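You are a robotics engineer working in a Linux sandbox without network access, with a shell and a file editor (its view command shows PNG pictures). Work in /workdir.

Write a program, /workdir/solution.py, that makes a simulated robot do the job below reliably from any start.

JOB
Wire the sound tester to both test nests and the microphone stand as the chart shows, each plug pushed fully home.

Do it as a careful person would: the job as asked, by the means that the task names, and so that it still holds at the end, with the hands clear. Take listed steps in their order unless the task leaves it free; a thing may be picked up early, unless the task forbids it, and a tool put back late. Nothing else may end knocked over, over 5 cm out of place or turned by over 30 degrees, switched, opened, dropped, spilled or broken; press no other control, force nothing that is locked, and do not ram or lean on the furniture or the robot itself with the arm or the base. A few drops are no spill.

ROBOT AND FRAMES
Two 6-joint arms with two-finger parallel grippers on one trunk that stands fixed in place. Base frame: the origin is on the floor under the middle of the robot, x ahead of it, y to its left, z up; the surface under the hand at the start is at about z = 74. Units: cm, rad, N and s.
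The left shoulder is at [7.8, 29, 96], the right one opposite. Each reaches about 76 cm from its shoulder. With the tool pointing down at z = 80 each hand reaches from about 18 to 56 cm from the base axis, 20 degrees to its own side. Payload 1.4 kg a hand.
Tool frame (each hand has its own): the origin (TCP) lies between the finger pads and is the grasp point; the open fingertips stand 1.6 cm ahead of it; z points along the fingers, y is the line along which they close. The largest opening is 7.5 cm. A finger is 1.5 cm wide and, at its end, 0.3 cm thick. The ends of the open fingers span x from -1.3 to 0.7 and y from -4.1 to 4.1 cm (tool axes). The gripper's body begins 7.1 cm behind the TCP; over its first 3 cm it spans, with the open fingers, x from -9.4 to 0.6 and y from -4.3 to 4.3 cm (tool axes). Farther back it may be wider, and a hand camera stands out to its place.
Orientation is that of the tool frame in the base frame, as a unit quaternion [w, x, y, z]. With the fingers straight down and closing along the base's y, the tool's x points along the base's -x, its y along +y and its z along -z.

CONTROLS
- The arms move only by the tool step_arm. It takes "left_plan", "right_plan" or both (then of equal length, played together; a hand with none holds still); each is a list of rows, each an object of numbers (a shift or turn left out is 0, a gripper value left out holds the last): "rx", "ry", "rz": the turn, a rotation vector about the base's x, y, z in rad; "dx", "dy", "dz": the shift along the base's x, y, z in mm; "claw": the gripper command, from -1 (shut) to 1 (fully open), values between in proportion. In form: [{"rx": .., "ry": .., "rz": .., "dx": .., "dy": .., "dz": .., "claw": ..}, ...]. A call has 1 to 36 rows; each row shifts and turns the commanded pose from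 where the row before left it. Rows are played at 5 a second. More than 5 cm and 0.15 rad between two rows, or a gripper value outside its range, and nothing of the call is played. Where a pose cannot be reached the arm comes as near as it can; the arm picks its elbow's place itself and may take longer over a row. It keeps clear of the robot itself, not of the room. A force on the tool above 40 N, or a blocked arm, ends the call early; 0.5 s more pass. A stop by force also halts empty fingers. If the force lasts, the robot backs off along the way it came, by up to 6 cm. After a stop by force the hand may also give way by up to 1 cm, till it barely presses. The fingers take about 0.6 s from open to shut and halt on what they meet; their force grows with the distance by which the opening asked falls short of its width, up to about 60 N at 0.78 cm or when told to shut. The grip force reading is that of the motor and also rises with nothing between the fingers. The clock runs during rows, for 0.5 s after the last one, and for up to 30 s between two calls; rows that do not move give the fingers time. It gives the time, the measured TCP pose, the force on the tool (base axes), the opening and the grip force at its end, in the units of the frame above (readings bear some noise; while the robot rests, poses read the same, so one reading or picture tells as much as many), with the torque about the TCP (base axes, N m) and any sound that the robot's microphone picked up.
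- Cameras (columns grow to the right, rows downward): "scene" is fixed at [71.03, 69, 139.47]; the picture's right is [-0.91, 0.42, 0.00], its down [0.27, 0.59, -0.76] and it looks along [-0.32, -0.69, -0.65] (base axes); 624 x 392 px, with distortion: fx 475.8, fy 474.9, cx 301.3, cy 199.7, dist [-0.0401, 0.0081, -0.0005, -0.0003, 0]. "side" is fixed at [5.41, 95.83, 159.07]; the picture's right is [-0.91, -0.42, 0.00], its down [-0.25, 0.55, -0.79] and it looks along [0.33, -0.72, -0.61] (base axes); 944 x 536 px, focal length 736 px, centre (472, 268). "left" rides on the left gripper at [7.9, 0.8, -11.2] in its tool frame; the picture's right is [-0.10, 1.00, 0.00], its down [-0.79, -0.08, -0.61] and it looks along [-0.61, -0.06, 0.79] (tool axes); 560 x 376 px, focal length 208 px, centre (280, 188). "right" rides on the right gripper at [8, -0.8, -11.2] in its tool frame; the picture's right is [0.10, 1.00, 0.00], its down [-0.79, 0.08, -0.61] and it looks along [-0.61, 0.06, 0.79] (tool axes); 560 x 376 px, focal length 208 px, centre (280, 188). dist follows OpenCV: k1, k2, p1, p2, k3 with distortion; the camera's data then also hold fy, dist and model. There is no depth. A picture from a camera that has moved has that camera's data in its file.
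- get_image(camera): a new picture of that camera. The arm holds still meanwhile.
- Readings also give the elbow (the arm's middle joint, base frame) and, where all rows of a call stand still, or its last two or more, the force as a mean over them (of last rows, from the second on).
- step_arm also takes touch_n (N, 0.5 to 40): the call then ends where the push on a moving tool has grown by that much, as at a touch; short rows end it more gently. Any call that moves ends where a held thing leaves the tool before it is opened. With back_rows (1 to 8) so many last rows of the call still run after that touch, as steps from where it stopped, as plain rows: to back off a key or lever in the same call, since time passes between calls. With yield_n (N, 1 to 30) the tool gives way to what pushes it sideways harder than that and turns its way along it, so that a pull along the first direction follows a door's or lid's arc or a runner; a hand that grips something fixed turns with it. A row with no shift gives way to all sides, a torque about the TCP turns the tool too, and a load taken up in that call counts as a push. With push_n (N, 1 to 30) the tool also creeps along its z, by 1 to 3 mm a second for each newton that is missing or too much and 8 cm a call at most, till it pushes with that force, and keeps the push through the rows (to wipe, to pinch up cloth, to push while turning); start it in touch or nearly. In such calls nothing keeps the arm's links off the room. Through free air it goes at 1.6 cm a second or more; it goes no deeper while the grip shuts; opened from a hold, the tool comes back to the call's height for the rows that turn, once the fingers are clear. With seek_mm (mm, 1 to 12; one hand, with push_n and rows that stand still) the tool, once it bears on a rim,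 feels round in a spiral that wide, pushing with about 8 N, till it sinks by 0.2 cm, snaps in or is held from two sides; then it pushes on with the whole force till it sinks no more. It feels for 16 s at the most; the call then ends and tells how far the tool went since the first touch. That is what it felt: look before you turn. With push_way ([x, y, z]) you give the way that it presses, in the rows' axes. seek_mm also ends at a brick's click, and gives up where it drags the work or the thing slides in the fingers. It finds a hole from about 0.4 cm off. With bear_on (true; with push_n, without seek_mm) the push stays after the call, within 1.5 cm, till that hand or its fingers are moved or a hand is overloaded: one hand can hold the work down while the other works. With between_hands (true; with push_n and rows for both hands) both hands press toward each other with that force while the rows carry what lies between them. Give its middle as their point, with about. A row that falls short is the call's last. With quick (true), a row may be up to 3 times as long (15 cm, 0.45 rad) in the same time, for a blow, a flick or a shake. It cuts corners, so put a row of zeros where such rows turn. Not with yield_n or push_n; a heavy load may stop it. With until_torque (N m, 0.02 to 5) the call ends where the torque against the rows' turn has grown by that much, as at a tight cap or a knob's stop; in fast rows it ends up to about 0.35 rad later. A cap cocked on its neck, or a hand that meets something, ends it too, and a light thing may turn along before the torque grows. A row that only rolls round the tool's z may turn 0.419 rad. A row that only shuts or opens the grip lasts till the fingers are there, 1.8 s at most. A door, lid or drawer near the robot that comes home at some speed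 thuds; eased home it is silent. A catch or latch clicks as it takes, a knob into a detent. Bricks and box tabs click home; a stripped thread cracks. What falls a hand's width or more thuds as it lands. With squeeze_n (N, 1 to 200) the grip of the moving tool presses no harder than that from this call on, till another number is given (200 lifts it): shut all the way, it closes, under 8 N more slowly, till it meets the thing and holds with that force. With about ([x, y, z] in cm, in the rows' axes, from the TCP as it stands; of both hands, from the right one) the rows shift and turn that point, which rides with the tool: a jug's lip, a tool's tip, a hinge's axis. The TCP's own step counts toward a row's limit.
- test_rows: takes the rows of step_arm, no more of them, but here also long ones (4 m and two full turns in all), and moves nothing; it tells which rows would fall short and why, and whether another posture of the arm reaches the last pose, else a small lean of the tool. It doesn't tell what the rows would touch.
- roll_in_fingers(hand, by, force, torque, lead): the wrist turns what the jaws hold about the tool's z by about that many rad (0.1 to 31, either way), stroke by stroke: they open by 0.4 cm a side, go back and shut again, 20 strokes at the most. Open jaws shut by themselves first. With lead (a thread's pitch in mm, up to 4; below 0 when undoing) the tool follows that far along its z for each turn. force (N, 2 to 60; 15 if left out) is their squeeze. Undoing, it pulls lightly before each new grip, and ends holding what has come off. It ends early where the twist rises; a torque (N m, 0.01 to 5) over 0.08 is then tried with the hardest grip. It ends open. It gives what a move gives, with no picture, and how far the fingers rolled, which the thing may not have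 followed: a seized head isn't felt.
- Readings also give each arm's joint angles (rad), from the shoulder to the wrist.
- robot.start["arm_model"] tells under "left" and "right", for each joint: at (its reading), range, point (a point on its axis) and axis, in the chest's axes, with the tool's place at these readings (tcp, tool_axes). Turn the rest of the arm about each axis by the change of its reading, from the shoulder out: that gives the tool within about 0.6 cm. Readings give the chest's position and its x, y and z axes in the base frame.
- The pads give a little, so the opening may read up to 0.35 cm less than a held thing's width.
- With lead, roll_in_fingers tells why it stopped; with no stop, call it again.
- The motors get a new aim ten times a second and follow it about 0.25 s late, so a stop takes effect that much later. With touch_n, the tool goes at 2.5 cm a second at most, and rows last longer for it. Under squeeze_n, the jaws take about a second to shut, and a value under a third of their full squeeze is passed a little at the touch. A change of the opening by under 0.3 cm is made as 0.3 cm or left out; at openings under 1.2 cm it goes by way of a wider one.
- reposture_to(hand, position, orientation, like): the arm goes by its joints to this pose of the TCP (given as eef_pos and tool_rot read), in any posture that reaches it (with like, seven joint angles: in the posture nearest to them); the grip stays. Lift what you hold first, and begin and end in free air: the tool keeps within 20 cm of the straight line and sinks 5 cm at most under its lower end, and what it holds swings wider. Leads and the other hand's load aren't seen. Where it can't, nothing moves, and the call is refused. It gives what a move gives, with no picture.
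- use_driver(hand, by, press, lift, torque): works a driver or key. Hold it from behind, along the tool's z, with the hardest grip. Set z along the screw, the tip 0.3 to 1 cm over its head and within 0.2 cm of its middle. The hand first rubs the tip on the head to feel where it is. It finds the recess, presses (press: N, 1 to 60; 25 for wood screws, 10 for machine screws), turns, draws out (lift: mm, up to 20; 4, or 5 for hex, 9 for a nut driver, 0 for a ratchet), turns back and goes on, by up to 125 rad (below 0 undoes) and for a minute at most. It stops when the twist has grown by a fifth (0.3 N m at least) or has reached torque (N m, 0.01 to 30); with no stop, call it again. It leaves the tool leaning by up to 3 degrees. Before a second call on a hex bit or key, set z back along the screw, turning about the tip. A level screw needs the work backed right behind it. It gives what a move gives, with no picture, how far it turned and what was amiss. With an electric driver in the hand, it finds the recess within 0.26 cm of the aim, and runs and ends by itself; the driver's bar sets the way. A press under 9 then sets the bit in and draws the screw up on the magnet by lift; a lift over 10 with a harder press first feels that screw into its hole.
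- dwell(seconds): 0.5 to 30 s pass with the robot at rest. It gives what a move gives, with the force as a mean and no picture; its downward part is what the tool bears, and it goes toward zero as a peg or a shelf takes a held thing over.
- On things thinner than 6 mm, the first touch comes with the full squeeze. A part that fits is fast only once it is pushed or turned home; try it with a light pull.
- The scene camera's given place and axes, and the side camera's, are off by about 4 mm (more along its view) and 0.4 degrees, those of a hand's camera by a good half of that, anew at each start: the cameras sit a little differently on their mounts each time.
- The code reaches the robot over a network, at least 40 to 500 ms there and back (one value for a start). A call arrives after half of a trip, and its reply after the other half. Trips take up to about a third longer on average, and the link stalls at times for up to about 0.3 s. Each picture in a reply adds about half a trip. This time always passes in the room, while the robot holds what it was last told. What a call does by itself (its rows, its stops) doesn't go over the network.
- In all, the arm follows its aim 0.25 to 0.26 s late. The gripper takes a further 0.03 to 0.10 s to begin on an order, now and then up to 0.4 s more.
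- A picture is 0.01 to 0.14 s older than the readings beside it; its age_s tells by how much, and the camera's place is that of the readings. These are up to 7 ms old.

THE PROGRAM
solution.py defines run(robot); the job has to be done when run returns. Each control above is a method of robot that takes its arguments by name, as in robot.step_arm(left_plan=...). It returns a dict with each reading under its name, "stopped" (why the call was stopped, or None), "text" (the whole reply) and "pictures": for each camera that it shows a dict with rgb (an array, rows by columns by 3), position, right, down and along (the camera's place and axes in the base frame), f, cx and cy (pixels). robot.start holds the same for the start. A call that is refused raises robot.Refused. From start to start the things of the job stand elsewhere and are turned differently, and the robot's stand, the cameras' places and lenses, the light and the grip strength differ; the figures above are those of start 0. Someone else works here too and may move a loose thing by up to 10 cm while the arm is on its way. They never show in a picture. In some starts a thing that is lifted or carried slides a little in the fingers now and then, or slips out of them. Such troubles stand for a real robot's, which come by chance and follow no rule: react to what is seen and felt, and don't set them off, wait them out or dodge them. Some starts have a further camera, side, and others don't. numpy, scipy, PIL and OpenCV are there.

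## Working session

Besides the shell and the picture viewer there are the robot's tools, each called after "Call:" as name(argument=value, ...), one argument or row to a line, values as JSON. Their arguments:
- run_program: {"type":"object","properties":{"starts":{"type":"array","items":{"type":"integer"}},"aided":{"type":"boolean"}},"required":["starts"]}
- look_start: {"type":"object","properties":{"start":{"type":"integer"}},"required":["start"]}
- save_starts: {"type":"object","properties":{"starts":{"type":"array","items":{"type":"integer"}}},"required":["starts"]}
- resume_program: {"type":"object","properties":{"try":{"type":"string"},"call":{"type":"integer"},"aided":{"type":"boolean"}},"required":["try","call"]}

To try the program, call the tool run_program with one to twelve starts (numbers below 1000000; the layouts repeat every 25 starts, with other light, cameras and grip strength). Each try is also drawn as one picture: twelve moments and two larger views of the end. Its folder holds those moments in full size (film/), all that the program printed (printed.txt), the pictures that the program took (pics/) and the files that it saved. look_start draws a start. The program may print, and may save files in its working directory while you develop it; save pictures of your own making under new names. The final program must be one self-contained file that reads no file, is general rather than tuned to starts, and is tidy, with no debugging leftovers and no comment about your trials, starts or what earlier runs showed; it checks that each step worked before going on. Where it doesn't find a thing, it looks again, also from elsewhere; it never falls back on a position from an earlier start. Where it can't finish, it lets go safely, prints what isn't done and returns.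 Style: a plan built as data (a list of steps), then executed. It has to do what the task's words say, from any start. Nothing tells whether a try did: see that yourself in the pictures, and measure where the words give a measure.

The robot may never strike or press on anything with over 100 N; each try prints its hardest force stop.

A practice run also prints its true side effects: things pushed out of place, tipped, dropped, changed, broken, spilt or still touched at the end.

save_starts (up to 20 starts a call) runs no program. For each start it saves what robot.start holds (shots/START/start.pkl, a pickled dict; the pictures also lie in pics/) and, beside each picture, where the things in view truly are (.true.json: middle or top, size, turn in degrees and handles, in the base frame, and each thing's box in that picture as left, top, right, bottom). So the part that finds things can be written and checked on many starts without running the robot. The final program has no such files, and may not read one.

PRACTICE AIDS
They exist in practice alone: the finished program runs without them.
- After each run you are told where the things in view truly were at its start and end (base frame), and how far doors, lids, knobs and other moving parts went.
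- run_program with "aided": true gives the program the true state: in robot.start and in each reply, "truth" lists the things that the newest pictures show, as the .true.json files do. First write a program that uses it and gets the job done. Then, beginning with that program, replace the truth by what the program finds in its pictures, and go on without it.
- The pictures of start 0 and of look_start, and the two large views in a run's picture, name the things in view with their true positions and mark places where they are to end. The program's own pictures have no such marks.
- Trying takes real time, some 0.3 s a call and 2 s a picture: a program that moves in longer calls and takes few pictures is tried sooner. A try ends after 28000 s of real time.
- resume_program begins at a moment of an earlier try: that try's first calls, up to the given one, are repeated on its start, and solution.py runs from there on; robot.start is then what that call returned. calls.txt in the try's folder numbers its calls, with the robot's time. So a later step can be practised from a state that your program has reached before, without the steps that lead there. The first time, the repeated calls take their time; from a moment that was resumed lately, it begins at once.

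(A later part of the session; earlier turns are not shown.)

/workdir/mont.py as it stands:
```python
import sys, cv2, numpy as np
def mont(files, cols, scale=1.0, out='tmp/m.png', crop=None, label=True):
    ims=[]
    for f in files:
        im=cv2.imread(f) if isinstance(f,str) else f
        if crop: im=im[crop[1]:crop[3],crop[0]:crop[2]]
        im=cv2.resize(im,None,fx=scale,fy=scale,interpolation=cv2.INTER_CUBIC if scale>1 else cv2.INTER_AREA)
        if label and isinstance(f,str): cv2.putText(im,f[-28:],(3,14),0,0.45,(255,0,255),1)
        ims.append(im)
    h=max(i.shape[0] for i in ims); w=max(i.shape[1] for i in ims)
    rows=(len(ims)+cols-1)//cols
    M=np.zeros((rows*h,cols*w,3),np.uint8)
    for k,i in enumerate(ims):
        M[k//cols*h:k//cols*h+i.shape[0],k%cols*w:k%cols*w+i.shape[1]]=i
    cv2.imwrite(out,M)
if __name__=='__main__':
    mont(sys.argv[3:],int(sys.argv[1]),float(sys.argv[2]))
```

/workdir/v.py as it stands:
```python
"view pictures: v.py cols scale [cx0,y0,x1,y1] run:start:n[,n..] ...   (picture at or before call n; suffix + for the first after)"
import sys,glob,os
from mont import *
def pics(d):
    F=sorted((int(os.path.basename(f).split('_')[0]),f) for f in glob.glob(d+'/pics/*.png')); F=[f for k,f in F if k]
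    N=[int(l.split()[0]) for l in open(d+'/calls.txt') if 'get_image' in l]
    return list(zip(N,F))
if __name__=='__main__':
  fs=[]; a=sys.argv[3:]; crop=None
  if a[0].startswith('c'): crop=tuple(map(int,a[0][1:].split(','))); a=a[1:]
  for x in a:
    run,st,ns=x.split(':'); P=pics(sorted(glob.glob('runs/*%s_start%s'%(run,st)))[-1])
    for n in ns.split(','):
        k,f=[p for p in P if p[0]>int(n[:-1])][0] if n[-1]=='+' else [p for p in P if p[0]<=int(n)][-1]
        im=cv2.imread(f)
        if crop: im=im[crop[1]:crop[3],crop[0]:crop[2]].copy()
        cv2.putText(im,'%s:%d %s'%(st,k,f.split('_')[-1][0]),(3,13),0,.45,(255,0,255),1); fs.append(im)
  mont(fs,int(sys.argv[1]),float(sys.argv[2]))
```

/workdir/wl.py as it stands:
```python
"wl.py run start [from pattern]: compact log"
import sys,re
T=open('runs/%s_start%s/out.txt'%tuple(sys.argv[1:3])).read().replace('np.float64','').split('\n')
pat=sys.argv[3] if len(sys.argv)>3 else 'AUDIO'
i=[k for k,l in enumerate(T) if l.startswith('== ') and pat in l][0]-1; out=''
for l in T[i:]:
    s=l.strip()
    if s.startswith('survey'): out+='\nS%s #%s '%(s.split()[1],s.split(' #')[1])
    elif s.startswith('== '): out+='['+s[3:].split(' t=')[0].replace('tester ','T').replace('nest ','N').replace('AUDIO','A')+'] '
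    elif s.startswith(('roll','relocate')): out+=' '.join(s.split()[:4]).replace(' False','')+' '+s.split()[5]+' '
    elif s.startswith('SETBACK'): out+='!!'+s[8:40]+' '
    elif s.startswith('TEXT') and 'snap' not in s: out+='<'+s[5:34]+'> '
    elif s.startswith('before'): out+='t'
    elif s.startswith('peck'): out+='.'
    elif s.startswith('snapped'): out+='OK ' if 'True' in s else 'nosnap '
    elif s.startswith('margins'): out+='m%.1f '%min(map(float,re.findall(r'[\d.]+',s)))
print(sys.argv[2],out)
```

Call:
run_program(
  starts=[526,530,531,534,537,539,540,542,544,545,556,563],
  aided=true,
)

```text
start 526: the program ran to its end; ended at 1518 s after 750 calls; force stops 0; side effects: none; picture: runs/032_start526/film.png
truly, at the start (base frame, cm): red lead middle [42.3, 16.6, 74.3]; red plug middle [35.3, 22.1, 74.6], turned -71.0 degrees; red plug middle [37.0, 17.2, 74.6], turned -71.0 degrees; white lead middle [39.3, 2.2, 74.3]; white plug middle [29.3, 5.1, 74.6], turned -95.0 degrees; white plug middle [28.9, -0.1, 74.6], turned -96.0 degrees; white lead middle [34.3, -0.9, 74.6]; white plug middle [23.6, -4.9, 74.6], turned -56.0 degrees; white plug middle [26.5, -9.2, 74.6], turned -56.0 degrees; red lead middle [36.9, -15.5, 74.3]; red plug middle [26.2, -15.1, 74.6], turned -78.0 degrees; red plug middle [27.2, -20.1, 74.6], turned -79.0 degrees; yellow lead middle [40.0, -32.2, 74.3]; yellow plug middle [29.3, -35.5, 74.7], turned -63.0 degrees; yellow plug middle [31.6, -40.1, 74.7], turned -63.0 degrees; test speaker middle [58.8, -26.0, 80.6], turned -90.0 degrees
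truly, at the end (base frame, cm): red lead middle [47.6, 4.6, 82.3]; red plug middle [48.0, 15.3, 79.8], turned -102.0 degrees; red plug middle [48.1, 5.1, 80.4], turned -124.0 degrees; white lead middle [51.5, 0.4, 79.4]; white plug middle [44.3, 0.1, 75.9], turned -139.0 degrees; white plug middle [49.6, -1.6, 79.4], turned -131.0 degrees; white lead middle [47.2, -17.6, 82.2]; white plug middle [48.0, -4.0, 80.1], turned 166.0 degrees; white plug middle [48.0, -28.6, 79.5], turned 174.0 degrees; red lead middle [52.4, -15.7, 88.5]; red plug middle [48.0, -8.5, 80.3], turned -106.0 degrees; red plug middle [48.0, -23.4, 79.8], turned -73.0 degrees; yellow lead middle [51.2, -26.3, 87.4]; yellow plug middle [48.0, -13.0, 79.3], turned -96.0 degrees; yellow plug middle [48.0, -38.2, 78.7], turned -109.0 degrees; test speaker middle [58.8, -26.0, 80.6], turned -90.0 degrees
white lead: the plug doesn't snap in
left arm: something holds the hand back
left arm: something holds the hand back
white lead: something holds the hand back
white lead: there is no plug between the fingers
Not done: join tester AUDIO 1 to nest 1 AUDIO

start 530: the program ran to its end; ended at 949 s after 573 calls; force stops 0; side effects: none; picture: runs/032_start530/film.png
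truly, at the start (base frame, cm): red lead middle [41.0, 15.6, 74.3]; red plug middle [30.8, 20.2, 74.6], turned -101.0 degrees; red plug middle [29.8, 15.1, 74.6], turned -101.0 degrees; white lead middle [47.2, 3.9, 75.5]; white plug middle [40.6, 2.4, 74.6], turned -83.0 degrees; white plug middle [41.2, -2.7, 74.6], turned -83.0 degrees; white lead middle [40.0, 2.3, 74.5]; white plug middle [29.8, 7.2, 74.6], turned -104.0 degrees; white plug middle [28.5, 2.2, 74.6], turned -104.0 degrees; red lead middle [37.7, -11.5, 74.3]; red plug middle [27.1, -12.8, 74.6], turned -69.0 degrees; red plug middle [28.9, -17.6, 74.6], turned -69.0 degrees; yellow lead middle [47.0, -24.6, 74.3]; yellow plug middle [38.4, -21.6, 74.7], turned -88.0 degrees; yellow plug middle [38.6, -26.8, 74.7], turned -88.0 degrees; test speaker middle [63.8, -21.0, 80.6], turned -90.0 degrees
truly, at the end (base frame, cm): red lead middle [56.8, 14.5, 89.6]; red plug middle [53.0, 20.4, 79.7], turned -97.0 degrees; red plug middle [53.0, 10.0, 80.3], turned -68.0 degrees; white lead middle [52.6, -11.1, 83.0]; white plug middle [53.0, -23.6, 79.5], turned -39.0 degrees; white plug middle [53.0, 1.0, 80.1], turned -69.0 degrees; white lead middle [53.1, 11.1, 84.8]; white plug middle [53.0, 25.6, 79.5], turned -107.0 degrees; white plug middle [53.0, 5.5, 80.1], turned -110.0 degrees; red lead middle [53.9, -9.8, 89.9]; red plug middle [53.0, -3.5, 80.4], turned -105.0 degrees; red plug middle [53.0, -18.4, 79.7], turned -70.0 degrees; yellow lead middle [53.0, -20.8, 87.2]; yellow plug middle [53.0, -8.0, 79.3], turned -38.0 degrees; yellow plug middle [53.0, -33.2, 78.7], turned -105.0 degrees
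All leads are plugged in.

start 531: the program ran to its end; ended at 1080 s after 565 calls; force stops 0; side effects: none; picture: runs/032_start531/film.png
truly, at the start (base frame, cm): red lead middle [35.4, 16.7, 74.3]; red plug middle [24.3, 16.0, 74.6], turned -73.0 degrees; red plug middle [25.8, 11.0, 74.6], turned -73.0 degrees; white lead middle [46.0, 1.4, 74.9]; white plug middle [38.2, 4.7, 74.6], turned -108.0 degrees; white plug middle [36.7, -0.3, 74.6], turned -108.0 degrees; white lead middle [37.2, 4.5, 74.3]; white plug middle [25.9, 3.7, 74.6], turned -73.0 degrees; white plug middle [27.5, -1.3, 74.6], turned -73.0 degrees; red lead middle [45.2, -18.6, 74.3]; red plug middle [35.1, -17.2, 74.6], turned -65.0 degrees; red plug middle [37.3, -21.8, 74.6], turned -65.0 degrees; yellow lead middle [43.4, -34.7, 74.3]; yellow plug middle [32.1, -36.3, 74.7], turned -81.0 degrees; yellow plug middle [32.9, -41.4, 74.7], turned -81.0 degrees; test speaker middle [63.8, -26.0, 80.6], turned -90.0 degrees
truly, at the end (base frame, cm): red lead middle [57.6, 10.3, 83.0]; red plug middle [53.0, 15.4, 79.7], turned -97.0 degrees; red plug middle [53.0, 5.0, 80.3], turned -18.0 degrees; white lead middle [53.2, 9.4, 86.1]; white plug middle [53.0, 0.5, 80.1], turned -131.0 degrees; white plug middle [53.0, 20.6, 79.5], turned -90.0 degrees; white lead middle [52.3, -17.5, 82.1]; white plug middle [53.1, -4.0, 80.1], turned 144.0 degrees; white plug middle [53.0, -28.6, 79.5], turned 173.0 degrees; red lead middle [52.1, -18.7, 81.7]; red plug middle [53.0, -8.5, 80.3], turned -112.0 degrees; red plug middle [53.0, -23.4, 79.7], turned -79.0 degrees; yellow lead middle [57.0, -25.8, 86.7]; yellow plug middle [53.0, -13.0, 79.3], turned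 -81.0 degrees; yellow plug middle [53.0, -38.2, 78.7], turned -109.0 degrees
All leads are plugged in.

start 534: the program ran to its end; ended at 1005 s after 573 calls; force stops 0; side effects: none; picture: runs/032_start534/film.png
truly, at the start (base frame, cm): red lead middle [40.1, 19.7, 74.2]; red plug middle [30.5, 23.9, 74.6], turned -86.0 degrees; red plug middle [30.9, 18.7, 74.6], turned -86.0 degrees; white lead middle [40.3, 7.2, 75.5]; white plug middle [30.1, 8.6, 74.6], turned -78.0 degrees; white plug middle [31.5, 3.2, 74.6], turned -78.0 degrees; white lead middle [31.9, 4.4, 74.3]; white plug middle [20.5, 3.7, 74.6], turned -73.0 degrees; white plug middle [22.0, -1.3, 74.6], turned -73.0 degrees; red lead middle [34.5, -12.9, 74.3]; red plug middle [24.4, -9.4, 74.6], turned -95.0 degrees; red plug middle [23.9, -14.5, 74.6], turned -95.0 degrees; yellow lead middle [38.4, -31.5, 74.3]; yellow plug middle [28.6, -29.3, 74.7], turned -114.0 degrees; yellow plug middle [26.5, -34.0, 74.7], turned -114.0 degrees; test speaker middle [58.8, 23.0, 80.6], turned -90.0 degrees
truly, at the end (base frame, cm): red lead middle [48.5, 15.1, 81.4]; red plug middle [48.0, 20.3, 79.7], turned -93.0 degrees; red plug middle [48.0, 10.0, 80.3], turned -109.0 degrees; white lead middle [47.9, 15.0, 88.7]; white plug middle [48.0, 25.6, 79.5], turned -124.0 degrees; white plug middle [48.0, 5.5, 80.1], turned -112.0 degrees; white lead middle [46.3, -12.6, 81.2]; white plug middle [48.0, 1.0, 80.1], turned 63.0 degrees; white plug middle [48.0, -23.6, 79.5], turned 179.0 degrees; red lead middle [49.0, -9.4, 85.2]; red plug middle [48.0, -3.5, 80.3], turned -86.0 degrees; red plug middle [48.0, -18.4, 79.7], turned -64.0 degrees; yellow lead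 middle [51.1, -21.8, 85.6]; yellow plug middle [48.0, -8.0, 79.3], turned -54.0 degrees; yellow plug middle [48.0, -33.2, 78.7], turned -106.0 degrees; test speaker middle [58.8, 23.0, 80.6], turned -90.0 degrees
All leads are plugged in.

start 537: the program ran to its end; ended at 1074 s after 652 calls; force stops 0; side effects: none; picture: runs/032_start537/film.png
truly, at the start (base frame, cm): red lead middle [46.3, 34.5, 74.2]; red plug middle [39.7, 39.9, 74.6], turned -116.0 degrees; red plug middle [37.5, 35.2, 74.6], turned -116.0 degrees; white lead middle [44.9, 21.0, 74.4]; white plug middle [35.5, 25.2, 74.6], turned -98.0 degrees; white plug middle [34.8, 20.1, 74.6], turned -98.0 degrees; white lead middle [37.9, 19.8, 74.3]; white plug middle [26.6, 20.8, 74.6], turned -82.0 degrees; white plug middle [27.3, 15.6, 74.6], turned -82.0 degrees; red lead middle [37.1, -3.9, 74.4]; red plug middle [29.7, 3.8, 74.6], turned -123.0 degrees; red plug middle [27.0, -0.4, 74.6], turned -120.0 degrees; yellow lead middle [42.1, -11.5, 74.4]; yellow plug middle [30.8, -12.3, 74.7], turned -68.0 degrees; yellow plug middle [30.7, -17.7, 74.7], turned -75.0 degrees; test speaker middle [63.8, 38.0, 80.6], turned -90.0 degrees
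truly, at the end (base frame, cm): red lead middle [54.6, 32.4, 87.7]; red plug middle [53.0, 35.4, 79.7], turned -79.0 degrees; red plug middle [53.0, 25.0, 80.3], turned -49.0 degrees; white lead middle [53.8, 29.4, 81.6]; white plug middle [53.1, 40.6, 79.5], turned -157.0 degrees; white plug middle [53.0, 20.5, 80.1], turned -92.0 degrees; white lead middle [52.4, 4.7, 84.9]; white plug middle [53.0, -8.6, 79.5], turned -69.0 degrees; white plug middle [53.0, 16.0, 80.1], turned 12.0 degrees; red lead middle [56.1, 2.5, 84.0]; red plug middle [53.0, -3.4, 79.7], turned 99.0 degrees; red plug middle [53.0, 11.5, 80.3], turned 78.0 degrees; yellow lead middle [56.6, -6.3, 82.3]; yellow plug middle [53.0, 7.0, 79.3], turned -125.0 degrees; yellow plug middle [53.0, -18.2, 78.7], turned -68.0 degrees; test speaker middle [63.8, 38.0, 80.6], turned -90.0 degrees
All leads are plugged in.

start 539: the program ran to its end; ended at 1304 s after 665 calls; force stops 0; side effects: none; picture: runs/032_start539/film.png
truly, at the start (base frame, cm): red lead middle [46.1, 31.3, 74.3]; red plug middle [38.2, 37.3, 74.6], turned -67.0 degrees; red plug middle [40.2, 32.5, 74.6], turned -67.0 degrees; white lead middle [37.5, 14.0, 74.3]; white plug middle [29.3, 21.4, 74.6], turned -118.0 degrees; white plug middle [26.9, 16.8, 74.6], turned -118.0 degrees; white lead middle [48.5, 7.8, 77.9]; white plug middle [38.7, 10.6, 74.6], turned -70.0 degrees; white plug middle [40.5, 5.7, 74.6], turned -70.0 degrees; red lead middle [37.0, -2.0, 74.3]; red plug middle [28.2, 4.2, 74.6], turned -111.0 degrees; red plug middle [26.4, -0.6, 74.6], turned -111.0 degrees; yellow lead middle [39.5, -14.0, 74.3]; yellow plug middle [27.7, -11.1, 74.7], turned -92.0 degrees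; yellow plug middle [27.5, -16.3, 74.7], turned -92.0 degrees; test speaker middle [63.8, 33.0, 80.6], turned -90.0 degrees
truly, at the end (base frame, cm): red lead middle [56.4, 21.7, 83.3]; red plug middle [53.0, 30.4, 79.7], turned -82.0 degrees; red plug middle [53.0, 20.0, 80.3], turned -111.0 degrees; white lead middle [52.7, 22.8, 83.1]; white plug middle [53.1, 35.6, 79.5], turned 106.0 degrees; white plug middle [53.0, 15.5, 80.1], turned -116.0 degrees; white lead middle [52.4, -3.3, 81.8]; white plug middle [53.0, 11.0, 80.1], turned 166.0 degrees; white plug middle [53.0, -13.6, 79.5], turned -154.0 degrees; red lead middle [56.9, -2.6, 86.5]; red plug middle [53.0, 6.5, 80.3], turned -125.0 degrees; red plug middle [53.0, -8.4, 79.7], turned -3.0 degrees; yellow lead middle [55.9, -10.4, 87.8]; yellow plug middle [53.0, 2.0, 79.3], turned -84.0 degrees; yellow plug middle [53.0, -23.2, 78.7], turned -73.0 degrees; test speaker middle [63.8, 33.0, 80.6], turned -90.0 degrees
All leads are plugged in.

start 540: the program ran to its end; ended at 1154 s after 597 calls; force stops 0; side effects: none; picture: runs/032_start540/film.png
truly, at the start (base frame, cm): red lead middle [46.3, 15.0, 74.3]; red plug middle [37.5, 17.1, 74.6], turned -57.0 degrees; red plug middle [40.4, 12.8, 74.6], turned -57.0 degrees; white lead middle [36.1, 4.2, 74.4]; white plug middle [26.7, 10.0, 74.6], turned -110.0 degrees; white plug middle [25.3, 5.0, 74.6], turned -106.0 degrees; white lead middle [38.3, -3.5, 74.4]; white plug middle [27.7, -2.9, 74.6], turned -80.0 degrees; white plug middle [27.2, -7.9, 74.6], turned -79.0 degrees; red lead middle [47.4, -19.5, 74.2]; red plug middle [40.5, -17.2, 74.6], turned -92.0 degrees; red plug middle [40.4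, -22.4, 74.6], turned -92.0 degrees; yellow lead middle [42.6, -31.4, 74.3]; yellow plug middle [32.5, -30.3, 74.7], turned -99.0 degrees; yellow plug middle [31.7, -35.4, 74.7], turned -99.0 degrees; test speaker middle [63.8, -26.0, 80.6], turned -90.0 degrees
truly, at the end (base frame, cm): red lead middle [55.5, 7.5, 82.6]; red plug middle [53.0, 15.4, 79.7], turned -101.0 degrees; red plug middle [53.0, 5.0, 80.3], turned -126.0 degrees; white lead middle [52.7, 8.0, 82.2]; white plug middle [53.0, 20.6, 79.5], turned 141.0 degrees; white plug middle [53.0, 0.5, 80.1], turned -132.0 degrees; white lead middle [52.1, -17.9, 81.7]; white plug middle [53.0, -4.0, 80.1], turned -178.0 degrees; white plug middle [53.0, -28.6, 79.5], turned 172.0 degrees; red lead middle [53.8, -13.9, 86.9]; red plug middle [53.1, -8.6, 80.3], turned -58.0 degrees; red plug middle [53.0, -23.3, 79.7], turned -89.0 degrees; yellow lead middle [55.6, -25.1, 87.8]; yellow plug middle [53.0, -13.0, 79.3], turned -60.0 degrees; yellow plug middle [53.0, -38.2, 78.7], turned -110.0 degrees; test speaker middle [63.8, -26.0, 80.6], turned -90.0 degrees
All leads are plugged in.

start 542: the program ran to its end; ended at 1781 s after 947 calls; force stops 0; side effects: none; picture: runs/032_start542/film.png
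truly, at the start (base frame, cm): red lead middle [41.8, 19.8, 74.2]; red plug middle [33.2, 22.7, 74.6], turned -69.0 degrees; red plug middle [35.0, 17.9, 74.6], turned -69.0 degrees; white lead middle [41.3, 5.8, 74.3]; white plug middle [34.7, 8.6, 74.6], turned -110.0 degrees; white plug middle [32.9, 3.8, 74.6], turned -110.0 degrees; white lead middle [29.2, 4.3, 74.3]; white plug middle [21.0, 10.4, 74.6], turned -64.0 degrees; white plug middle [23.2, 5.7, 74.6], turned -64.0 degrees; red lead middle [39.7, -14.7, 74.3]; red plug middle [29.5, -13.6, 74.6], turned -79.0 degrees; red plug middle [30.5, -18.7, 74.6], turned -79.0 degrees; yellow lead middle [42.4, -42.4, 74.1]; yellow plug middle [34.4, -33.2, 74.7], turned -128.0 degrees; yellow plug middle [31.3, -37.3, 74.7], turned -128.0 degrees; test speaker middle [58.8, 23.0, 80.6], turned -90.0 degrees
truly, at the end (base frame, cm): red lead middle [47.2, 11.5, 81.6]; red plug middle [48.0, 20.3, 79.7], turned -95.0 degrees; red plug middle [48.0, 10.1, 80.4], turned -127.0 degrees; white lead middle [47.1, -12.5, 82.2]; white plug middle [48.0, -23.6, 79.5], turned -167.0 degrees; white plug middle [48.0, 1.0, 80.1], turned -10.0 degrees; white lead middle [45.6, 14.1, 80.4]; white plug middle [48.0, 5.5, 80.1], turned -131.0 degrees; white plug middle [48.0, 25.6, 79.5], turned -139.0 degrees; red lead middle [48.6, -12.3, 82.5]; red plug middle [48.1, -3.5, 80.4], turned -123.0 degrees; red plug middle [48.0, -18.4, 79.7], turned -84.0 degrees; yellow lead middle [48.4, -22.0, 81.2]; yellow plug middle [48.0, -8.0, 79.3], turned -109.0 degrees; yellow plug middle [48.0, -33.2, 78.7], turned -87.0 degrees; test speaker middle [58.8, 23.0, 80.6], turned -90.0 degrees
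white lead: the plug doesn't snap in
white lead: the plug isn't where it was
white lead: the plug doesn't snap in
left arm: something holds the hand back
left arm: something holds the hand back
All leads are plugged in.

start 544: the program ran to its end; ended at 1025 s after 611 calls; force stops 0; side effects: none; picture: runs/032_start544/film.png
truly, at the start (base frame, cm): red lead middle [38.2, 31.3, 74.3]; red plug middle [30.0, 38.8, 74.6], turned -119.0 degrees; red plug middle [27.5, 34.3, 74.6], turned -119.0 degrees; white lead middle [41.8, 19.5, 74.3]; white plug middle [35.1, 22.0, 74.6], turned -114.0 degrees; white plug middle [33.0, 17.3, 74.6], turned -114.0 degrees; white lead middle [38.1, 9.7, 74.2]; white plug middle [27.1, 11.8, 74.6], turned -83.0 degrees; white plug middle [27.7, 6.7, 74.6], turned -83.0 degrees; red lead middle [30.5, 2.0, 74.3]; red plug middle [19.9, 0.6, 74.6], turned -68.0 degrees; red plug middle [21.8, -4.3, 74.6], turned -69.0 degrees; yellow lead middle [38.2, -13.8, 74.3]; yellow plug middle [26.9, -17.8, 74.7], turned -63.0 degrees; yellow plug middle [29.3, -22.4, 74.7], turned -63.0 degrees; test speaker middle [58.8, 38.0, 80.6], turned -90.0 degrees
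truly, at the end (base frame, cm): red lead middle [54.1, 30.2, 86.4]; red plug middle [48.0, 35.4, 79.7], turned -72.0 degrees; red plug middle [48.1, 25.0, 80.3], turned -34.0 degrees; white lead middle [49.0, 31.0, 88.3]; white plug middle [48.0, 40.6, 79.5], turned -77.0 degrees; white plug middle [48.0, 20.5, 80.1], turned -111.0 degrees; white lead middle [46.6, 1.9, 81.3]; white plug middle [48.0, 16.0, 80.1], turned 98.0 degrees; white plug middle [48.0, -8.6, 79.5], turned -144.0 degrees; red lead middle [50.5, 4.5, 89.5]; red plug middle [48.1, 11.5, 80.4], turned -176.0 degrees; red plug middle [48.0, -3.4, 79.7], turned -50.0 degrees; yellow lead middle [52.4, -6.0, 86.4]; yellow plug middle [48.0, 7.0, 79.3], turned -128.0 degrees; yellow plug middle [48.0, -18.2, 78.7], turned -84.0 degrees; test speaker middle [58.8, 38.0, 80.6], turned -90.0 degrees
All leads are plugged in.

start 545: the program ran to its end; ended at 1085 s after 559 calls; force stops 0; side effects: none; picture: runs/032_start545/film.png
truly, at the start (base frame, cm): red lead middle [47.0, 20.7, 74.2]; red plug middle [39.5, 25.7, 74.6], turned -82.0 degrees; red plug middle [40.3, 20.6, 74.6], turned -82.0 degrees; white lead middle [43.6, 4.6, 74.3]; white plug middle [35.4, 8.4, 74.6], turned -124.0 degrees; white plug middle [32.6, 4.1, 74.6], turned -124.0 degrees; white lead middle [46.8, -4.6, 74.2]; white plug middle [39.0, -0.4, 74.6], turned -86.0 degrees; white plug middle [39.4, -5.6, 74.6], turned -86.0 degrees; red lead middle [33.6, -6.7, 74.3]; red plug middle [25.0, 0.5, 74.6], turned -97.0 degrees; red plug middle [24.4, -4.7, 74.6], turned -97.0 degrees; yellow lead middle [46.9, -26.0, 74.3]; yellow plug middle [39.3, -23.4, 74.7], turned -107.0 degrees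; yellow plug middle [37.7, -28.3, 74.7], turned -107.0 degrees; test speaker middle [63.8, -21.0, 80.6], turned -90.0 degrees
truly, at the end (base frame, cm): red lead middle [53.9, 11.9, 86.3]; red plug middle [53.0, 20.4, 79.7], turned -99.0 degrees; red plug middle [53.0, 10.0, 80.3], turned -102.0 degrees; white lead middle [53.6, 15.0, 82.5]; white plug middle [53.0, 5.5, 80.1], turned -106.0 degrees; white plug middle [53.0, 25.6, 79.5], turned -33.0 degrees; white lead middle [51.2, -11.4, 82.6]; white plug middle [53.0, 1.0, 80.1], turned 69.0 degrees; white plug middle [53.0, -23.6, 79.5], turned -128.0 degrees; red lead middle [50.4, -8.9, 82.4]; red plug middle [53.0, -18.4, 79.8], turned -83.0 degrees; red plug middle [53.1, -3.6, 80.4], turned 110.0 degrees; yellow lead middle [52.6, -21.6, 87.7]; yellow plug middle [53.0, -8.0, 79.3], turned -37.0 degrees; yellow plug middle [53.0, -33.2, 78.7], turned -104.0 degrees; test speaker middle [63.8, -21.0, 80.6], turned -90.0 degrees
All leads are plugged in.

start 556: the program ran to its end; ended at 1096 s after 611 calls; force stops 0; side effects: none; picture: runs/032_start556/film.png
truly, at the start (base frame, cm): red lead middle [35.4, 16.7, 74.3]; red plug middle [24.3, 16.0, 74.6], turned -73.0 degrees; red plug middle [25.8, 11.0, 74.6], turned -73.0 degrees; white lead middle [46.0, 1.4, 74.9]; white plug middle [38.2, 4.7, 74.6], turned -108.0 degrees; white plug middle [36.7, -0.3, 74.6], turned -108.0 degrees; white lead middle [37.2, 4.5, 74.3]; white plug middle [25.9, 3.7, 74.6], turned -73.0 degrees; white plug middle [27.5, -1.3, 74.6], turned -73.0 degrees; red lead middle [45.2, -18.6, 74.3]; red plug middle [35.1, -17.2, 74.6], turned -65.0 degrees; red plug middle [37.3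, -21.8, 74.6], turned -65.0 degrees; yellow lead middle [43.4, -34.7, 74.3]; yellow plug middle [32.1, -36.3, 74.7], turned -81.0 degrees; yellow plug middle [32.9, -41.4, 74.7], turned -81.0 degrees; test speaker middle [63.8, -26.0, 80.6], turned -90.0 degrees
truly, at the end (base frame, cm): red lead middle [56.2, 10.0, 89.9]; red plug middle [53.0, 15.4, 79.7], turned -115.0 degrees; red plug middle [53.0, 5.0, 80.3], turned -55.0 degrees; white lead middle [53.1, 9.1, 86.1]; white plug middle [53.0, 0.5, 80.1], turned -130.0 degrees; white plug middle [53.0, 20.6, 79.5], turned -93.0 degrees; white lead middle [52.4, -17.6, 82.4]; white plug middle [53.1, -4.0, 80.1], turned 146.0 degrees; white plug middle [53.0, -28.6, 79.5], turned -172.0 degrees; red lead middle [53.5, -18.7, 82.8]; red plug middle [53.0, -8.5, 80.3], turned -130.0 degrees; red plug middle [53.0, -23.4, 79.7], turned -92.0 degrees; yellow lead middle [55.9, -27.1, 84.9]; yellow plug middle [53.0, -13.0, 79.3], turned -62.0 degrees; yellow plug middle [53.0, -38.2, 78.7], turned -109.0 degrees
All leads are plugged in.

start 563: the program ran to its end; ended at 1123 s after 614 calls; force stops 0; side effects: none; picture: runs/032_start563/film.png
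truly, at the start (base frame, cm): red lead middle [40.3, 31.6, 74.3]; red plug middle [33.3, 40.4, 74.6], turned -100.0 degrees; red plug middle [32.3, 35.4, 74.6], turned -100.0 degrees; white lead middle [36.9, 14.7, 74.3]; white plug middle [26.3, 18.6, 74.6], turned -97.0 degrees; white plug middle [26.3, 13.5, 74.6], turned -98.0 degrees; white lead middle [33.2, 8.2, 74.4]; white plug middle [21.8, 7.1, 74.6], turned -72.0 degrees; white plug middle [23.5, 2.2, 74.6], turned -71.0 degrees; red lead middle [33.5, -13.6, 74.3]; red plug middle [24.7, -7.5, 74.6], turned -111.0 degrees; red plug middle [22.8, -12.3, 74.6], turned -111.0 degrees; yellow lead middle [39.6, -25.1, 74.3]; yellow plug middle [28.7, -22.2, 74.7], turned -92.0 degrees; yellow plug middle [28.5, -27.4, 74.7], turned -92.0 degrees; test speaker middle [58.8, -11.0, 80.6], turned -90.0 degrees
truly, at the end (base frame, cm): red lead middle [51.7, 23.3, 83.4]; red plug middle [48.0, 30.4, 79.7], turned -93.0 degrees; red plug middle [48.0, 20.0, 80.3], turned -56.0 degrees; white lead middle [46.9, 23.2, 81.2]; white plug middle [48.0, 35.6, 79.5], turned 162.0 degrees; white plug middle [48.0, 15.5, 80.1], turned -117.0 degrees; white lead middle [46.6, -2.9, 81.3]; white plug middle [48.0, 11.0, 80.1], turned 111.0 degrees; white plug middle [48.0, -13.6, 79.5], turned -169.0 degrees; red lead middle [47.9, -3.7, 82.0]; red plug middle [48.1, 6.5, 80.3], turned 71.0 degrees; red plug middle [48.0, -8.4, 79.7], turned -57.0 degrees; yellow lead middle [48.9, -11.9, 81.2]; yellow plug middle [48.0, 2.0, 79.3], turned -82.0 degrees; yellow plug middle [48.0, -23.2, 78.7], turned -91.0 degrees; test speaker middle [58.8, 33.0, 80.6], turned -90.0 degrees
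All leads are plugged in.
```

```bash
cd /workdir; for s in 526 542 539 537 540; do python3 wl.py 032 $s | cut -c1-260; done
```

```text
526 
S1 #308 w (-25,-1,33)1.0 (-23,-6,35)1.0 | w (-20,9,-6)0.9 (-20,4,-6)0.8 [N2 A] roll right 0.0 w(-22.6,-5.8,34)0.99 <hoist [-24.  -32.    0.6]> 
S1 #331 w (-23,-32,82)1.0 (-15,-12,-108)0.9 | w (-20,9,-5)0.9 (-20,4,-6)1.0 [N2 A] roll right 0.0 w(-23.1,-31.7,82)0.95 t..OK 
S1 #391 w (-15,-13,-54)1.0 | w (-20,9,-5)0.9 (-20,4,-5)1.0 [TA 2] roll right 0.0 w(-15.2,-12.6,-55)0.94 t.OK 
S1 #439 w (-20,9,-6)1.0 (-20,4,-4)0.9 [TA 1] roll left 0.0 w(-19.9,9.2,-5)0.93 t....nosnap !!the plug doesn't snap in <recover back_out something ho> <recover put_down something ho> 
S5 #543 w (-7,8,-83)0.7 (-13,1,24)1.0 [TA 1] roll left 0.3 w(-12.8,1.5,29)0.95 t..OK 
S6 #622 w (-5,7,-121)0.8 [N1 A] [unplug TA 1 [-24.   24.    0.6]] !!something holds the hand back 
S2 #645 w (-4,7,-89)0.9 [N1 A] [unplug TA 1 [-24.   24.    0.6]] <670 heard: pop> !!there is no plug between the fin 
S5 #686 w (-3,4,-69)0.7 [N1 A] 
S6 #714 w (-3,5,-69)0.7 - [TA 1] 
S6 #738 w (-3,4,-69)0.7 (-4,6,-19)0.4 [TA 1] 
542 
S1 #345 w (-15,8,-22)0.9 (-16,3,-20)0.7 | w (-26,4,26)1.0 (-28,9,26)0.9 [N2 A] roll right 0.0 w(-14.6,8.1,-23)1.00 <hoist [-24.  -24.    0.6]> 
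S1 #369 w (-23,-24,82)0.9 (-22,-3,-143)1.0 | w (-26,4,26)0.9 (-28,9,25)0.9 [N2 A] roll right 0.0 w(-22.9,-24.2,81)1.00 t.............nosnap !!the plug doesn't snap in 
S2 #564 w (-22,-34,78)0.9 (-9,-12,-74)0.9 | w (-26,4,26)0.9 (-28,9,26)1.0 [N2 A] roll right 0.0 w(-22.0,-33.4,81)0.93 t.OK 
S2 #618 w (-7,-13,-69)0.9 | w (-26,4,26)1.0 (-28,9,26)1.0 [TA 2] roll left 0.3 w(-7.6,-12.7,-67)0.89 !!the plug isn't where it was 
S2 #636 w (-7,-13,-69)0.8 | w (-26,4,26)1.0 (-28,9,26)1.0 [TA 2] roll right 0.3 w(-7.6,-12.7,-66)0.87 t.OK 
S1 #689 w (-26,4,26)0.9 (-28,9,25)1.0 [TA 1] roll left 0.0 w(-28.2,8.9,25)0.97 t..nosnap !!the plug doesn't snap in <recover back_out something ho> <recover put_down something ho> 
S6 #777 w (-10,0,32)0.9 (-5,6,73)0.8 [TA 1] roll left 0.3 w(-10.3,0.5,32)0.94 <hoist [-24.   24.    0.6]> 
S1 #799 w (-23,24,-48)1.0 (-17,7,-151)0.9 [TA 1] roll left 0.0 w(-17.2,6.6,-151)0.93 ttt..OK 
S1 #890 w (-19,12,16)0.9 [N1 A] roll left 0.0 w(-19.4,11.7,15)0.98 t.OK 
539 
S1 #411 w (-16,-1,21)0.8 (-15,-5,22)0.9 | w (-27,7,-29)0.9 (-25,11,-28)0.9 [N2 A] roll right 0.3 w(-14.7,-5.1,23)0.96 <hoist [-24.  -30.    0.6]> 
S1 #435 w (-24,-30,44)1.0 (-15,-11,-131)0.9 | w (-27,7,-28)0.9 (-25,11,-28)0.9 [N2 A] roll right 0.0 w(-24.3,-29.6,44)0.99 t..OK 
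S1 #509 w (-12,-16,-68)0.8 | w (-27,7,-28)0.9 (-25,11,-28)0.9 [TA 2] roll left 0.3 w(-11.8,-16.0,-68)0.93 t.OK 
S1 #561 w (-27,6,-28)0.9 (-25,11,-27)0.9 [TA 1] roll left 0.0 w(-27.2,6.4,-28)0.92 t.OK 
S1 #615 w (-18,12,-14)1.0 [N1 A] roll left 0.0 w(-18.4,11.6,-14)0.93 t.OK 
537 
S1 #368 w (-28,5,7)0.9 (-27,-0,7)0.9 | w (-19,9,-8)0.9 (-19,4,-8)0.9 [N2 A] relocate left 0.0 w(-26.9,-0.5,8)0.94 <hoist [-24.   -6.    0.6]> 
S1 #391 w (-24,-6,-61)0.9 (-16,-31,89)1.0 | w (-18,10,-45)0.9 (-21,-3,-11)0.9 m2.8 [N2 A] roll right 0.0 w(-16.0,-30.8,87)0.99 t.....OK 
S2 #484 w (-22,-4,-32)0.8 | w (-18,10,-45)0.9 (-21,-3,-11)0.8 m1.8 [TA 2] roll left 0.0 w(-21.9,-3.5,-38)0.79 t...OK 
S1 #550 w (-18,10,-45)0.9 (-21,-2,-12)0.9 [TA 1] roll left 0.0 w(-21.4,-2.3,-12)0.95 t.OK 
S1 #600 w (-18,10,-27)0.9 [N1 A] roll left 0.0 w(-17.9,10.2,-27)0.97 t.OK 
540 
S1 #341 w (-27,1,9)1.0 (-27,-4,10)0.9 | w (-29,10,-17)0.9 (-27,15,-20)0.8 [N2 A] roll right 0.0 w(-27.0,-4.1,11)0.94 <hoist [-24.  -32.    0.6]> 
S1 #365 w (-23,-32,76)1.0 (-16,-10,-85)1.0 | w (-29,9,-41)0.9 (-27,15,-38)0.7 [N2 A] roll right 0.0 w(-23.1,-32.1,76)0.95 t..OK 
S2 #417 w (-16,-12,-46)1.0 | w (-29,9,-41)0.9 (-27,15,-37)1.0 [TA 2] roll right 0.0 w(-16.1,-11.8,-47)0.93 t.OK 
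S1 #473 w (-29,9,-40)0.9 (-27,15,-37)1.0 [TA 1] roll left 0.0 w(-28.9,9.2,-41)0.94 ttt.OK 
S1 #546 w (-19,16,-29)1.0 [N1 A] roll left 0.0 w(-19.0,15.9,-29)0.89 t.OK 
```

```bash
cd /workdir && awk '/== tester AUDIO 1/{f=1} f' runs/032_start526/out.txt | sed 's/np.float64//g' | cut -c1-200 | head -90
```

```text
== tester AUDIO 1 t=893 crowd [0.06 0.17]
   inspect [(0.73), (0.84)] [True, True] #443 w(-19.9,9.2,-5)0.93 err [ 0.1  -0.06  0.11] 0 tilt 90 est 89.0
   roll left 0.0 False #443 w(-19.9,9.2,-5)0.93 err [ 0.1  -0.06  0.11] 0 tilt 90 est 89.0
    above #445 w(-20.0,9.2,-5)1.00 err [-0.01 -0.03  0.11] 0 tilt 90 est 89.0 crowd 0.02
    contact [ 0.05  0.13 -0.15] [-1.1, -0.7, 6.2] rise 0.11 open 2.39
    shut 1.07
     before #452 q0.77 w beta -0.2 (1.1) mid [0.06 0.95] ([-0.01  0.87]) op 1.07 edge [-1.83  4.01] F [ 5.  3. -1.] gap 0.00
     pressed #459 q0.73 w beta 33.4 (29.3) mid [0.09 0.99] ([-0.01  0.77]) op 1.17 edge [-2.23 -0.25] F [ 4.  1. -6.] gap 0.04
      F 0 q0.77 seen [-6.23  0.12  2.74] #467 sh 0.18 e19 op 1.09 rd [-6.23  0.12  2.74] F [ 3. -1. -2.] rot [0.2 1.7 0.3] | true-est [ 0.22  0.11 -0.04] tilt 2
     after #467 q0.77 w beta 29.3 (29.3) mid [0.06 1.06] ([-0.01  0.77]) op 1.09
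      F 0 q0.73 seen [ 0.09 -0.12  2.03] #469 sh 0.15 e19 op 1.09 rd [ 0.09 -0.12  2.03] F [-4. -1.  0.] rot [ 0.  -0.1 -0. ] | true-est [ 0.19  0.07 -0.03] tilt 4
      F 0 q0.70 seen [ 0.16 -0.13  1.06] #471 sh 0.15 e19 op 1.09 rd [ 0.16 -0.13  1.06] F [ 0. -0.  2.] rot [ 0.  -0.2  0. ] | true-est [ 0.12  0.08 -0.06] tilt 4
      F 0 q0.71 seen [ 0.06 -0.06  0.96] #473 sh 0.15 e20 op 1.09 rd [ 0.06 -0.06  0.96] F [ 1. -0.  0.] rot [-0.1 -0.  -0.1] | true-est [ 0.16  0.09 -0.06] tilt 4
      F 0 q0.69 seen [0.   0.01 0.91] #475 sh 0.15 e20 op 1.09 rd [0.   0.01 0.91] F [1. 1. 2.] rot [-0.1  0.  -0.2] | true-est [ 0.16  0.1  -0.01] tilt 4
     peck -0.00 from [0.2  0.06 0.49]
      F 6 q0.70 seen [ 0.19  0.15 -0.  ] #478 sh 0.15 e20 op 1.09 rd [ 0.03  0.24 -0.16] F [-1. -1.  9.] rot [-0.  -0.4 -0. ] | true-est [0.15 0.07 0.  ] tilt 4
      F 0 q0.67 seen [-0.22  0.12  0.23] #482 sh 0.15 e20 op 1.09 rd [-0.22  0.12  0.23] F [ 4.  0. -1.] rot [-0.1  0.9  0.1] | true-est [ 0.2   0.01 -0.03] tilt 3
      F 0 q0.65 seen [-0.01  0.03  0.38] #484 sh 0.15 e20 op 1.09 rd [-0.01  0.03  0.38] F [0. 0. 2.] rot [ 0.1  0.  -0.1] | true-est [0.17 0.09 0.02] tilt 4
     peck -0.05 from [-0.03  0.01  0.34]
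      F 6 q0.72 seen [-0.01  0.01 -0.02] #487 sh 0.15 e20 op 1.09 rd [-0.14  0.13 -0.17] F [-3. -1.  9.] rot [-0.  -0.7  0. ] | true-est [0.13 0.04 0.02] tilt 4
      F 0 q0.66 seen [-0.39  0.04  0.44] #491 sh 0.15 e20 op 1.09 rd [-0.39  0.04  0.44] F [ 2. -0. -0.] rot [-0.   0.6 -0.1] | true-est [ 0.16  0.07 -0.04] tilt 3
     peck -0.23 from [-0.13  0.07  0.5 ]
      F 6 q0.70 seen [-0.01  0.17 -0.02] #494 sh 0.15 e20 op 1.09 rd [-0.19  0.13 -0.21] F [1. 1. 8.] rot [ 0.1 -0.9  0.1] | true-est [0.16 0.03 0.02] tilt 4
      F 0 q0.70 seen [-0.37  0.06  0.8 ] #498 sh 0.15 e19 op 1.09 rd [-0.37  0.06  0.8 ] F [-0.  0. -0.] rot [-0. -0.  0.] | true-est [0.17 0.05 0.  ] tilt 3
      F 0 q0.69 seen [-0.19  0.1   0.9 ] #500 sh 0.15 e19 op 1.09 rd [-0.19  0.1   0.9 ] F [-3.  1.  1.] rot [ 0.2 -0.2  0.2] | true-est [ 0.14 -0.01 -0.  ] tilt 3
      F 0 q0.68 seen [-0.19 -0.06  0.9 ] #502 sh 0.15 e18 op 1.09 rd [-0.19 -0.06  0.9 ] F [-2. -0.  0.] rot [ 0.1 -0.2 -0.1] | true-est [ 0.12  0.01 -0.  ] tilt 3
      F 0 q0.68 seen [-0.19 -0.    0.91] #504 sh 0.15 e18 op 1.09 rd [-0.19 -0.    0.91] F [-1.  0. -0.] rot [ 0.1 -0.2  0.2] | true-est [ 0.14  0.09 -0.01] tilt 3
     peck -0.23 from [-0.31 -0.1   0.17]
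      F 6 q0.71 seen [-0.3  -0.02 -0.48] #507 sh 0.15 e18 op 1.09 rd [-0.45 -0.03 -0.61] F [-2. -0.  8.] rot [0.1 0.4 0.1] | true-est [ 0.15  0.05 -0.02] tilt 3
      push 9 [-0.53 -0.03 -0.99] [-1.  0. 12.]
      push 9 [-0.5   0.04 -0.98] [-7.  0. 14.]
      push 12 [-0.66  0.   -1.26] [-9.  0. 18.]
      push 15 [-0.57 -0.04 -1.49] [-5. -0. 14.]
      push 18 [-0.52  0.   -1.6 ] [-6.  0. 18.]
      push 21 [-0.44  0.04 -1.69] [-6. -0. 19.]
      push 24 [-0.38  0.01 -1.83] [-11.   2.  23.]
      push 27 [-0.36  0.01 -2.03] [-12.   0.  23.]
      push 30 [-0.49  0.04 -2.53] [-12.   0.  24.]
     snapped False 30
      push -6 [ 0.41 -0.23 -1.24] [-7. -0. -6.]
      push -9 [ 0.46  0.   -1.14] [ -4.  -1. -11.]
      push -12 [ 0.53 -0.22 -1.07] [ -5.  -0. -12.]
      push -15 [ 0.61 -0.02 -1.  ] [ -5.  -0. -16.]
      push -18 [ 6.65  1.89 11.28] [-4.  3. -4.]
   SETBACK the plug doesn't snap in
   TEXT recover back_out something holds the hand back
   TEXT recover put_down something holds the hand back
  survey 5 [(0.78), (0.86), (0.86), (0.84), (0.82)] #543 w (-7,8,-83)0.7 (-13,1,24)1.0
== tester AUDIO 1 t=1091 crowd [0.06 0.  ]
   inspect [(0.79), (0.78)] [True, True] #548 w(-12.8,1.5,29)0.95 err [-0.07  0.03  0.12] 3 tilt 76 est 81.1
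   roll left 0.3 False #548 w(-12.8,1.5,29)0.95 err [-0.07  0.03  0.12] 3 tilt 76 est 81.1
    above #551 w(-12.9,1.4,30)0.90 err [-0.15 -0.02  0.12] 4 tilt 76 est 81.1 crowd 0.00
    contact [ 0.11  0.11 -0.12] [-1.8, 0.9, 10.9] rise 0.45 open 2.39
    shut 1.07
     before #561 q0.78 w beta -3.7 (-8.2) mid [-0.15  0.9 ] ([-0.17  0.87]) op 1.07 edge [-1.51  4.22] F [ 5.  3. -1.] gap -0.00
     pressed #566 q0.73 w beta 29.1 (28.1) mid [-0.11  0.66] ([-0.17  0.72]) op 1.17 edge [-2.06 -0.06] F [ 5.  2. -5.] gap 0.04
      F 0 q0.74 seen [-5.91  0.11  3.33] #574 sh 0.00 e12 op 1.09 rd [-5.91  0.11  3.33] F [ 4. -1. -1.] rot [0.  1.1 0.3] | true-est [-0.03  0.03 -0.03] tilt 0
     after #574 q0.74 w beta 28.1 (28.1) mid [-0.13  0.71] ([-0.17  0.72]) op 1.09
      F 0 q0.68 seen [ 0.12 -0.25  2.13] #576 sh -0.02 e17 op 1.09 rd [ 0.12 -0.25  2.13] F [-4. -1.  2.] rot [-0.4 -0.4 -0.4] | true-est [-0.12  0.09 -0.03] tilt 1
      F 0 q0.69 seen [-0.03  0.06  1.45] #580 sh -0.02 e19 op 1.09 rd [-0.03  0.06  1.45] F [-0. -0.  1.] rot [-0.1  0.6  0.5] | true-est [-0.11  0.1  -0.05] tilt 1
      F 0 q0.66 seen [0.21 0.12 1.01] #582 sh -0.02 e19 op 1.09 rd [0.21 0.12 1.01] F [0. 0. 1.] rot [ 0.  -0.2  0.3] | true-est [-0.09  0.08 -0.11] tilt 1
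      F 0 q0.65 seen [ 0.06 -0.07  0.9 ] #584 sh -0.05 e20 op 1.09 rd [ 0.06 -0.07  0.9 ] F [ 2.  0. -1.] rot [-0.1  0.   0. ] | true-est [-0.06  0.07 -0.1 ] tilt 1
      F 0 q0.66 seen [ 0.04 -0.09  0.85] #586 sh -0.02 e19 op 1.09 rd [ 0.04 -0.09  0.85] F [ 2. -0.  0.] rot [-0.  -0.  -0.2] | true-est [-0.04  0.09 -0.05] tilt 1
      F 0 q0.65 seen [0.04 0.03 0.86] #588 sh -0.02 e18 op 1.09 rd [0.04 0.03 0.86] F [0. 0. 1.] rot [-0.  -0.1 -0.2] | true-est [-0.09  0.05 -0.06] tilt 1
     peck -0.00 from [0.19 0.09 0.55]
      F 6 q0.71 seen [0.19 0.18 0.  ] #591 sh -0.02 e18 op 1.09 rd [ 0.06  0.07 -0.11] F [-5.  1. 12.] rot [ 0.2 -0.6  0.1] | true-est [-0.05  0.02 -0.  ] tilt 1
      F 0 q0.67 seen [-0.23  0.17  0.41] #595 sh -0.02 e19 op 1.09 rd [-0.23  0.17  0.41] F [ 3.  0. -2.] rot [0.1 0.6 0.1] | true-est [-0.05  0.03 -0.11] tilt 0
      F 0 q0.69 seen [0.04 0.01 0.63] #597 sh -0.02 e18 op 1.09 rd [0.04 0.01 0.63] F [-0.  1.  3.] rot [-0.  -0.2  0.2] | true-est [-0.09  0.07 -0.03] tilt 1
     peck -0.03 from [ 0.04 -0.04  0.37]
      F 6 q0.71 seen [ 0.08  0.01 -0.4 ] #600 sh -0.02 e18 op 1.09 rd [-0.11  0.07 -0.53] F [0. 0. 8.] rot [ 0.1 -0.1  0. ] | true-est [-0.07 -0.   -0.1 ] tilt 1
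      push 9 [-0.18  0.12 -0.99] [-1.  0. 11.]
      push 9 [-0.15  0.01 -1.13] [-7.  0. 14.]
     TEXT 603 heard: snap
      push 12 [-0.3   0.21 -1.71] [-6. -0. 17.]
     snapped True 12
      push 15 [-0.28  0.05 -1.81] [-9.  1. 18.]
      push 18 [-0.3   0.07 -1.86] [-8.  1. 20.]
  survey 6 [(0.86), (0.82), (0.89), (0.84), (0.8), (0.78)] #622 w (-5,7,-121)0.8
== nest 1 AUDIO t=1248 crowd [0.01]
== unplug tester AUDIO 1 [-24.   24.    0.6]
    shut 1.17
      push -6 [-1.35  0.23 -1.17] [-13.   1.   3.]
      push -9 [-1.21  0.2  -0.95] [-11.   2.   0.]
      push -12 [-1.08  0.19 -0.13] [-14.   1.  -3.]
   SETBACK something holds the hand back
  survey 2 [(0.87), (0.89)] #645 w (-4,7,-89)0.9
== nest 1 AUDIO t=1294 crowd [0.03]
== unplug tester AUDIO 1 [-24.   24.    0.6]
    shut 1.17
      push -6 [-0.72 -0.08 -1.39] [-1. -1. -2.]
```

```bash
cd /workdir && grep -B14 "snapped False" runs/032_start542/out.txt runs/031_start520/out.txt | grep "F 6\|F10" | cut -c1-220; python3 v.py 3 2.2 c140,110,420,376 032:526:507,600 031:513:508,577,720,953
```

```text
runs/032_start542/out.txt-      F 6 q0.65 seen [-0.39  0.13 -0.14] #533 sh 0.05 e19 op 1.09 rd [-0.59  0.09 -0.25] F [-5. -1. 10.] rot [-0.2 -0.3  0.1] | true-est [ 0.2  -0.11  0.04] tilt 6
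runs/032_start542/out.txt-      F10 q0.63 seen [-0.43  0.01 -0.78] #535 sh 0.05 e19 op 1.09 rd [-0.75 -0.18 -0.96] F [1. 1. 4.] rot [-0.2  0.5  0.1] | true-est [ 0.31 -0.01  0.08] tilt 4
runs/032_start542/out.txt-      F 6 q0.69 seen [ 0.29 -0.02 -0.02] #730 sh 0.25 e18 op 1.09 rd [ 0.12  0.12 -0.26] F [-1. -1.  8.] rot [ 0.  -0.7 -0. ] | true-est [0.06 0.08 0.02] tilt 1
runs/032_start542/out.txt-      F 6 q0.69 seen [-0.05 -0.05 -0.43] #739 sh 0.25 e16 op 1.09 rd [-0.17  0.13 -0.65] F [1. 0. 6.] rot [ 0.2  0.2 -0.3] | true-est [0.05 0.06 0.03] tilt 0
runs/031_start520/out.txt-      F 6 q0.70 seen [-0.16 -0.04 -0.45] #565 sh 0.15 e17 op 1.09 rd [-0.33  0.17 -0.63] F [1. 0. 6.] rot [-0.2  0.2 -0.3] | true-est [0.15 0.03 0.05] tilt 0
```

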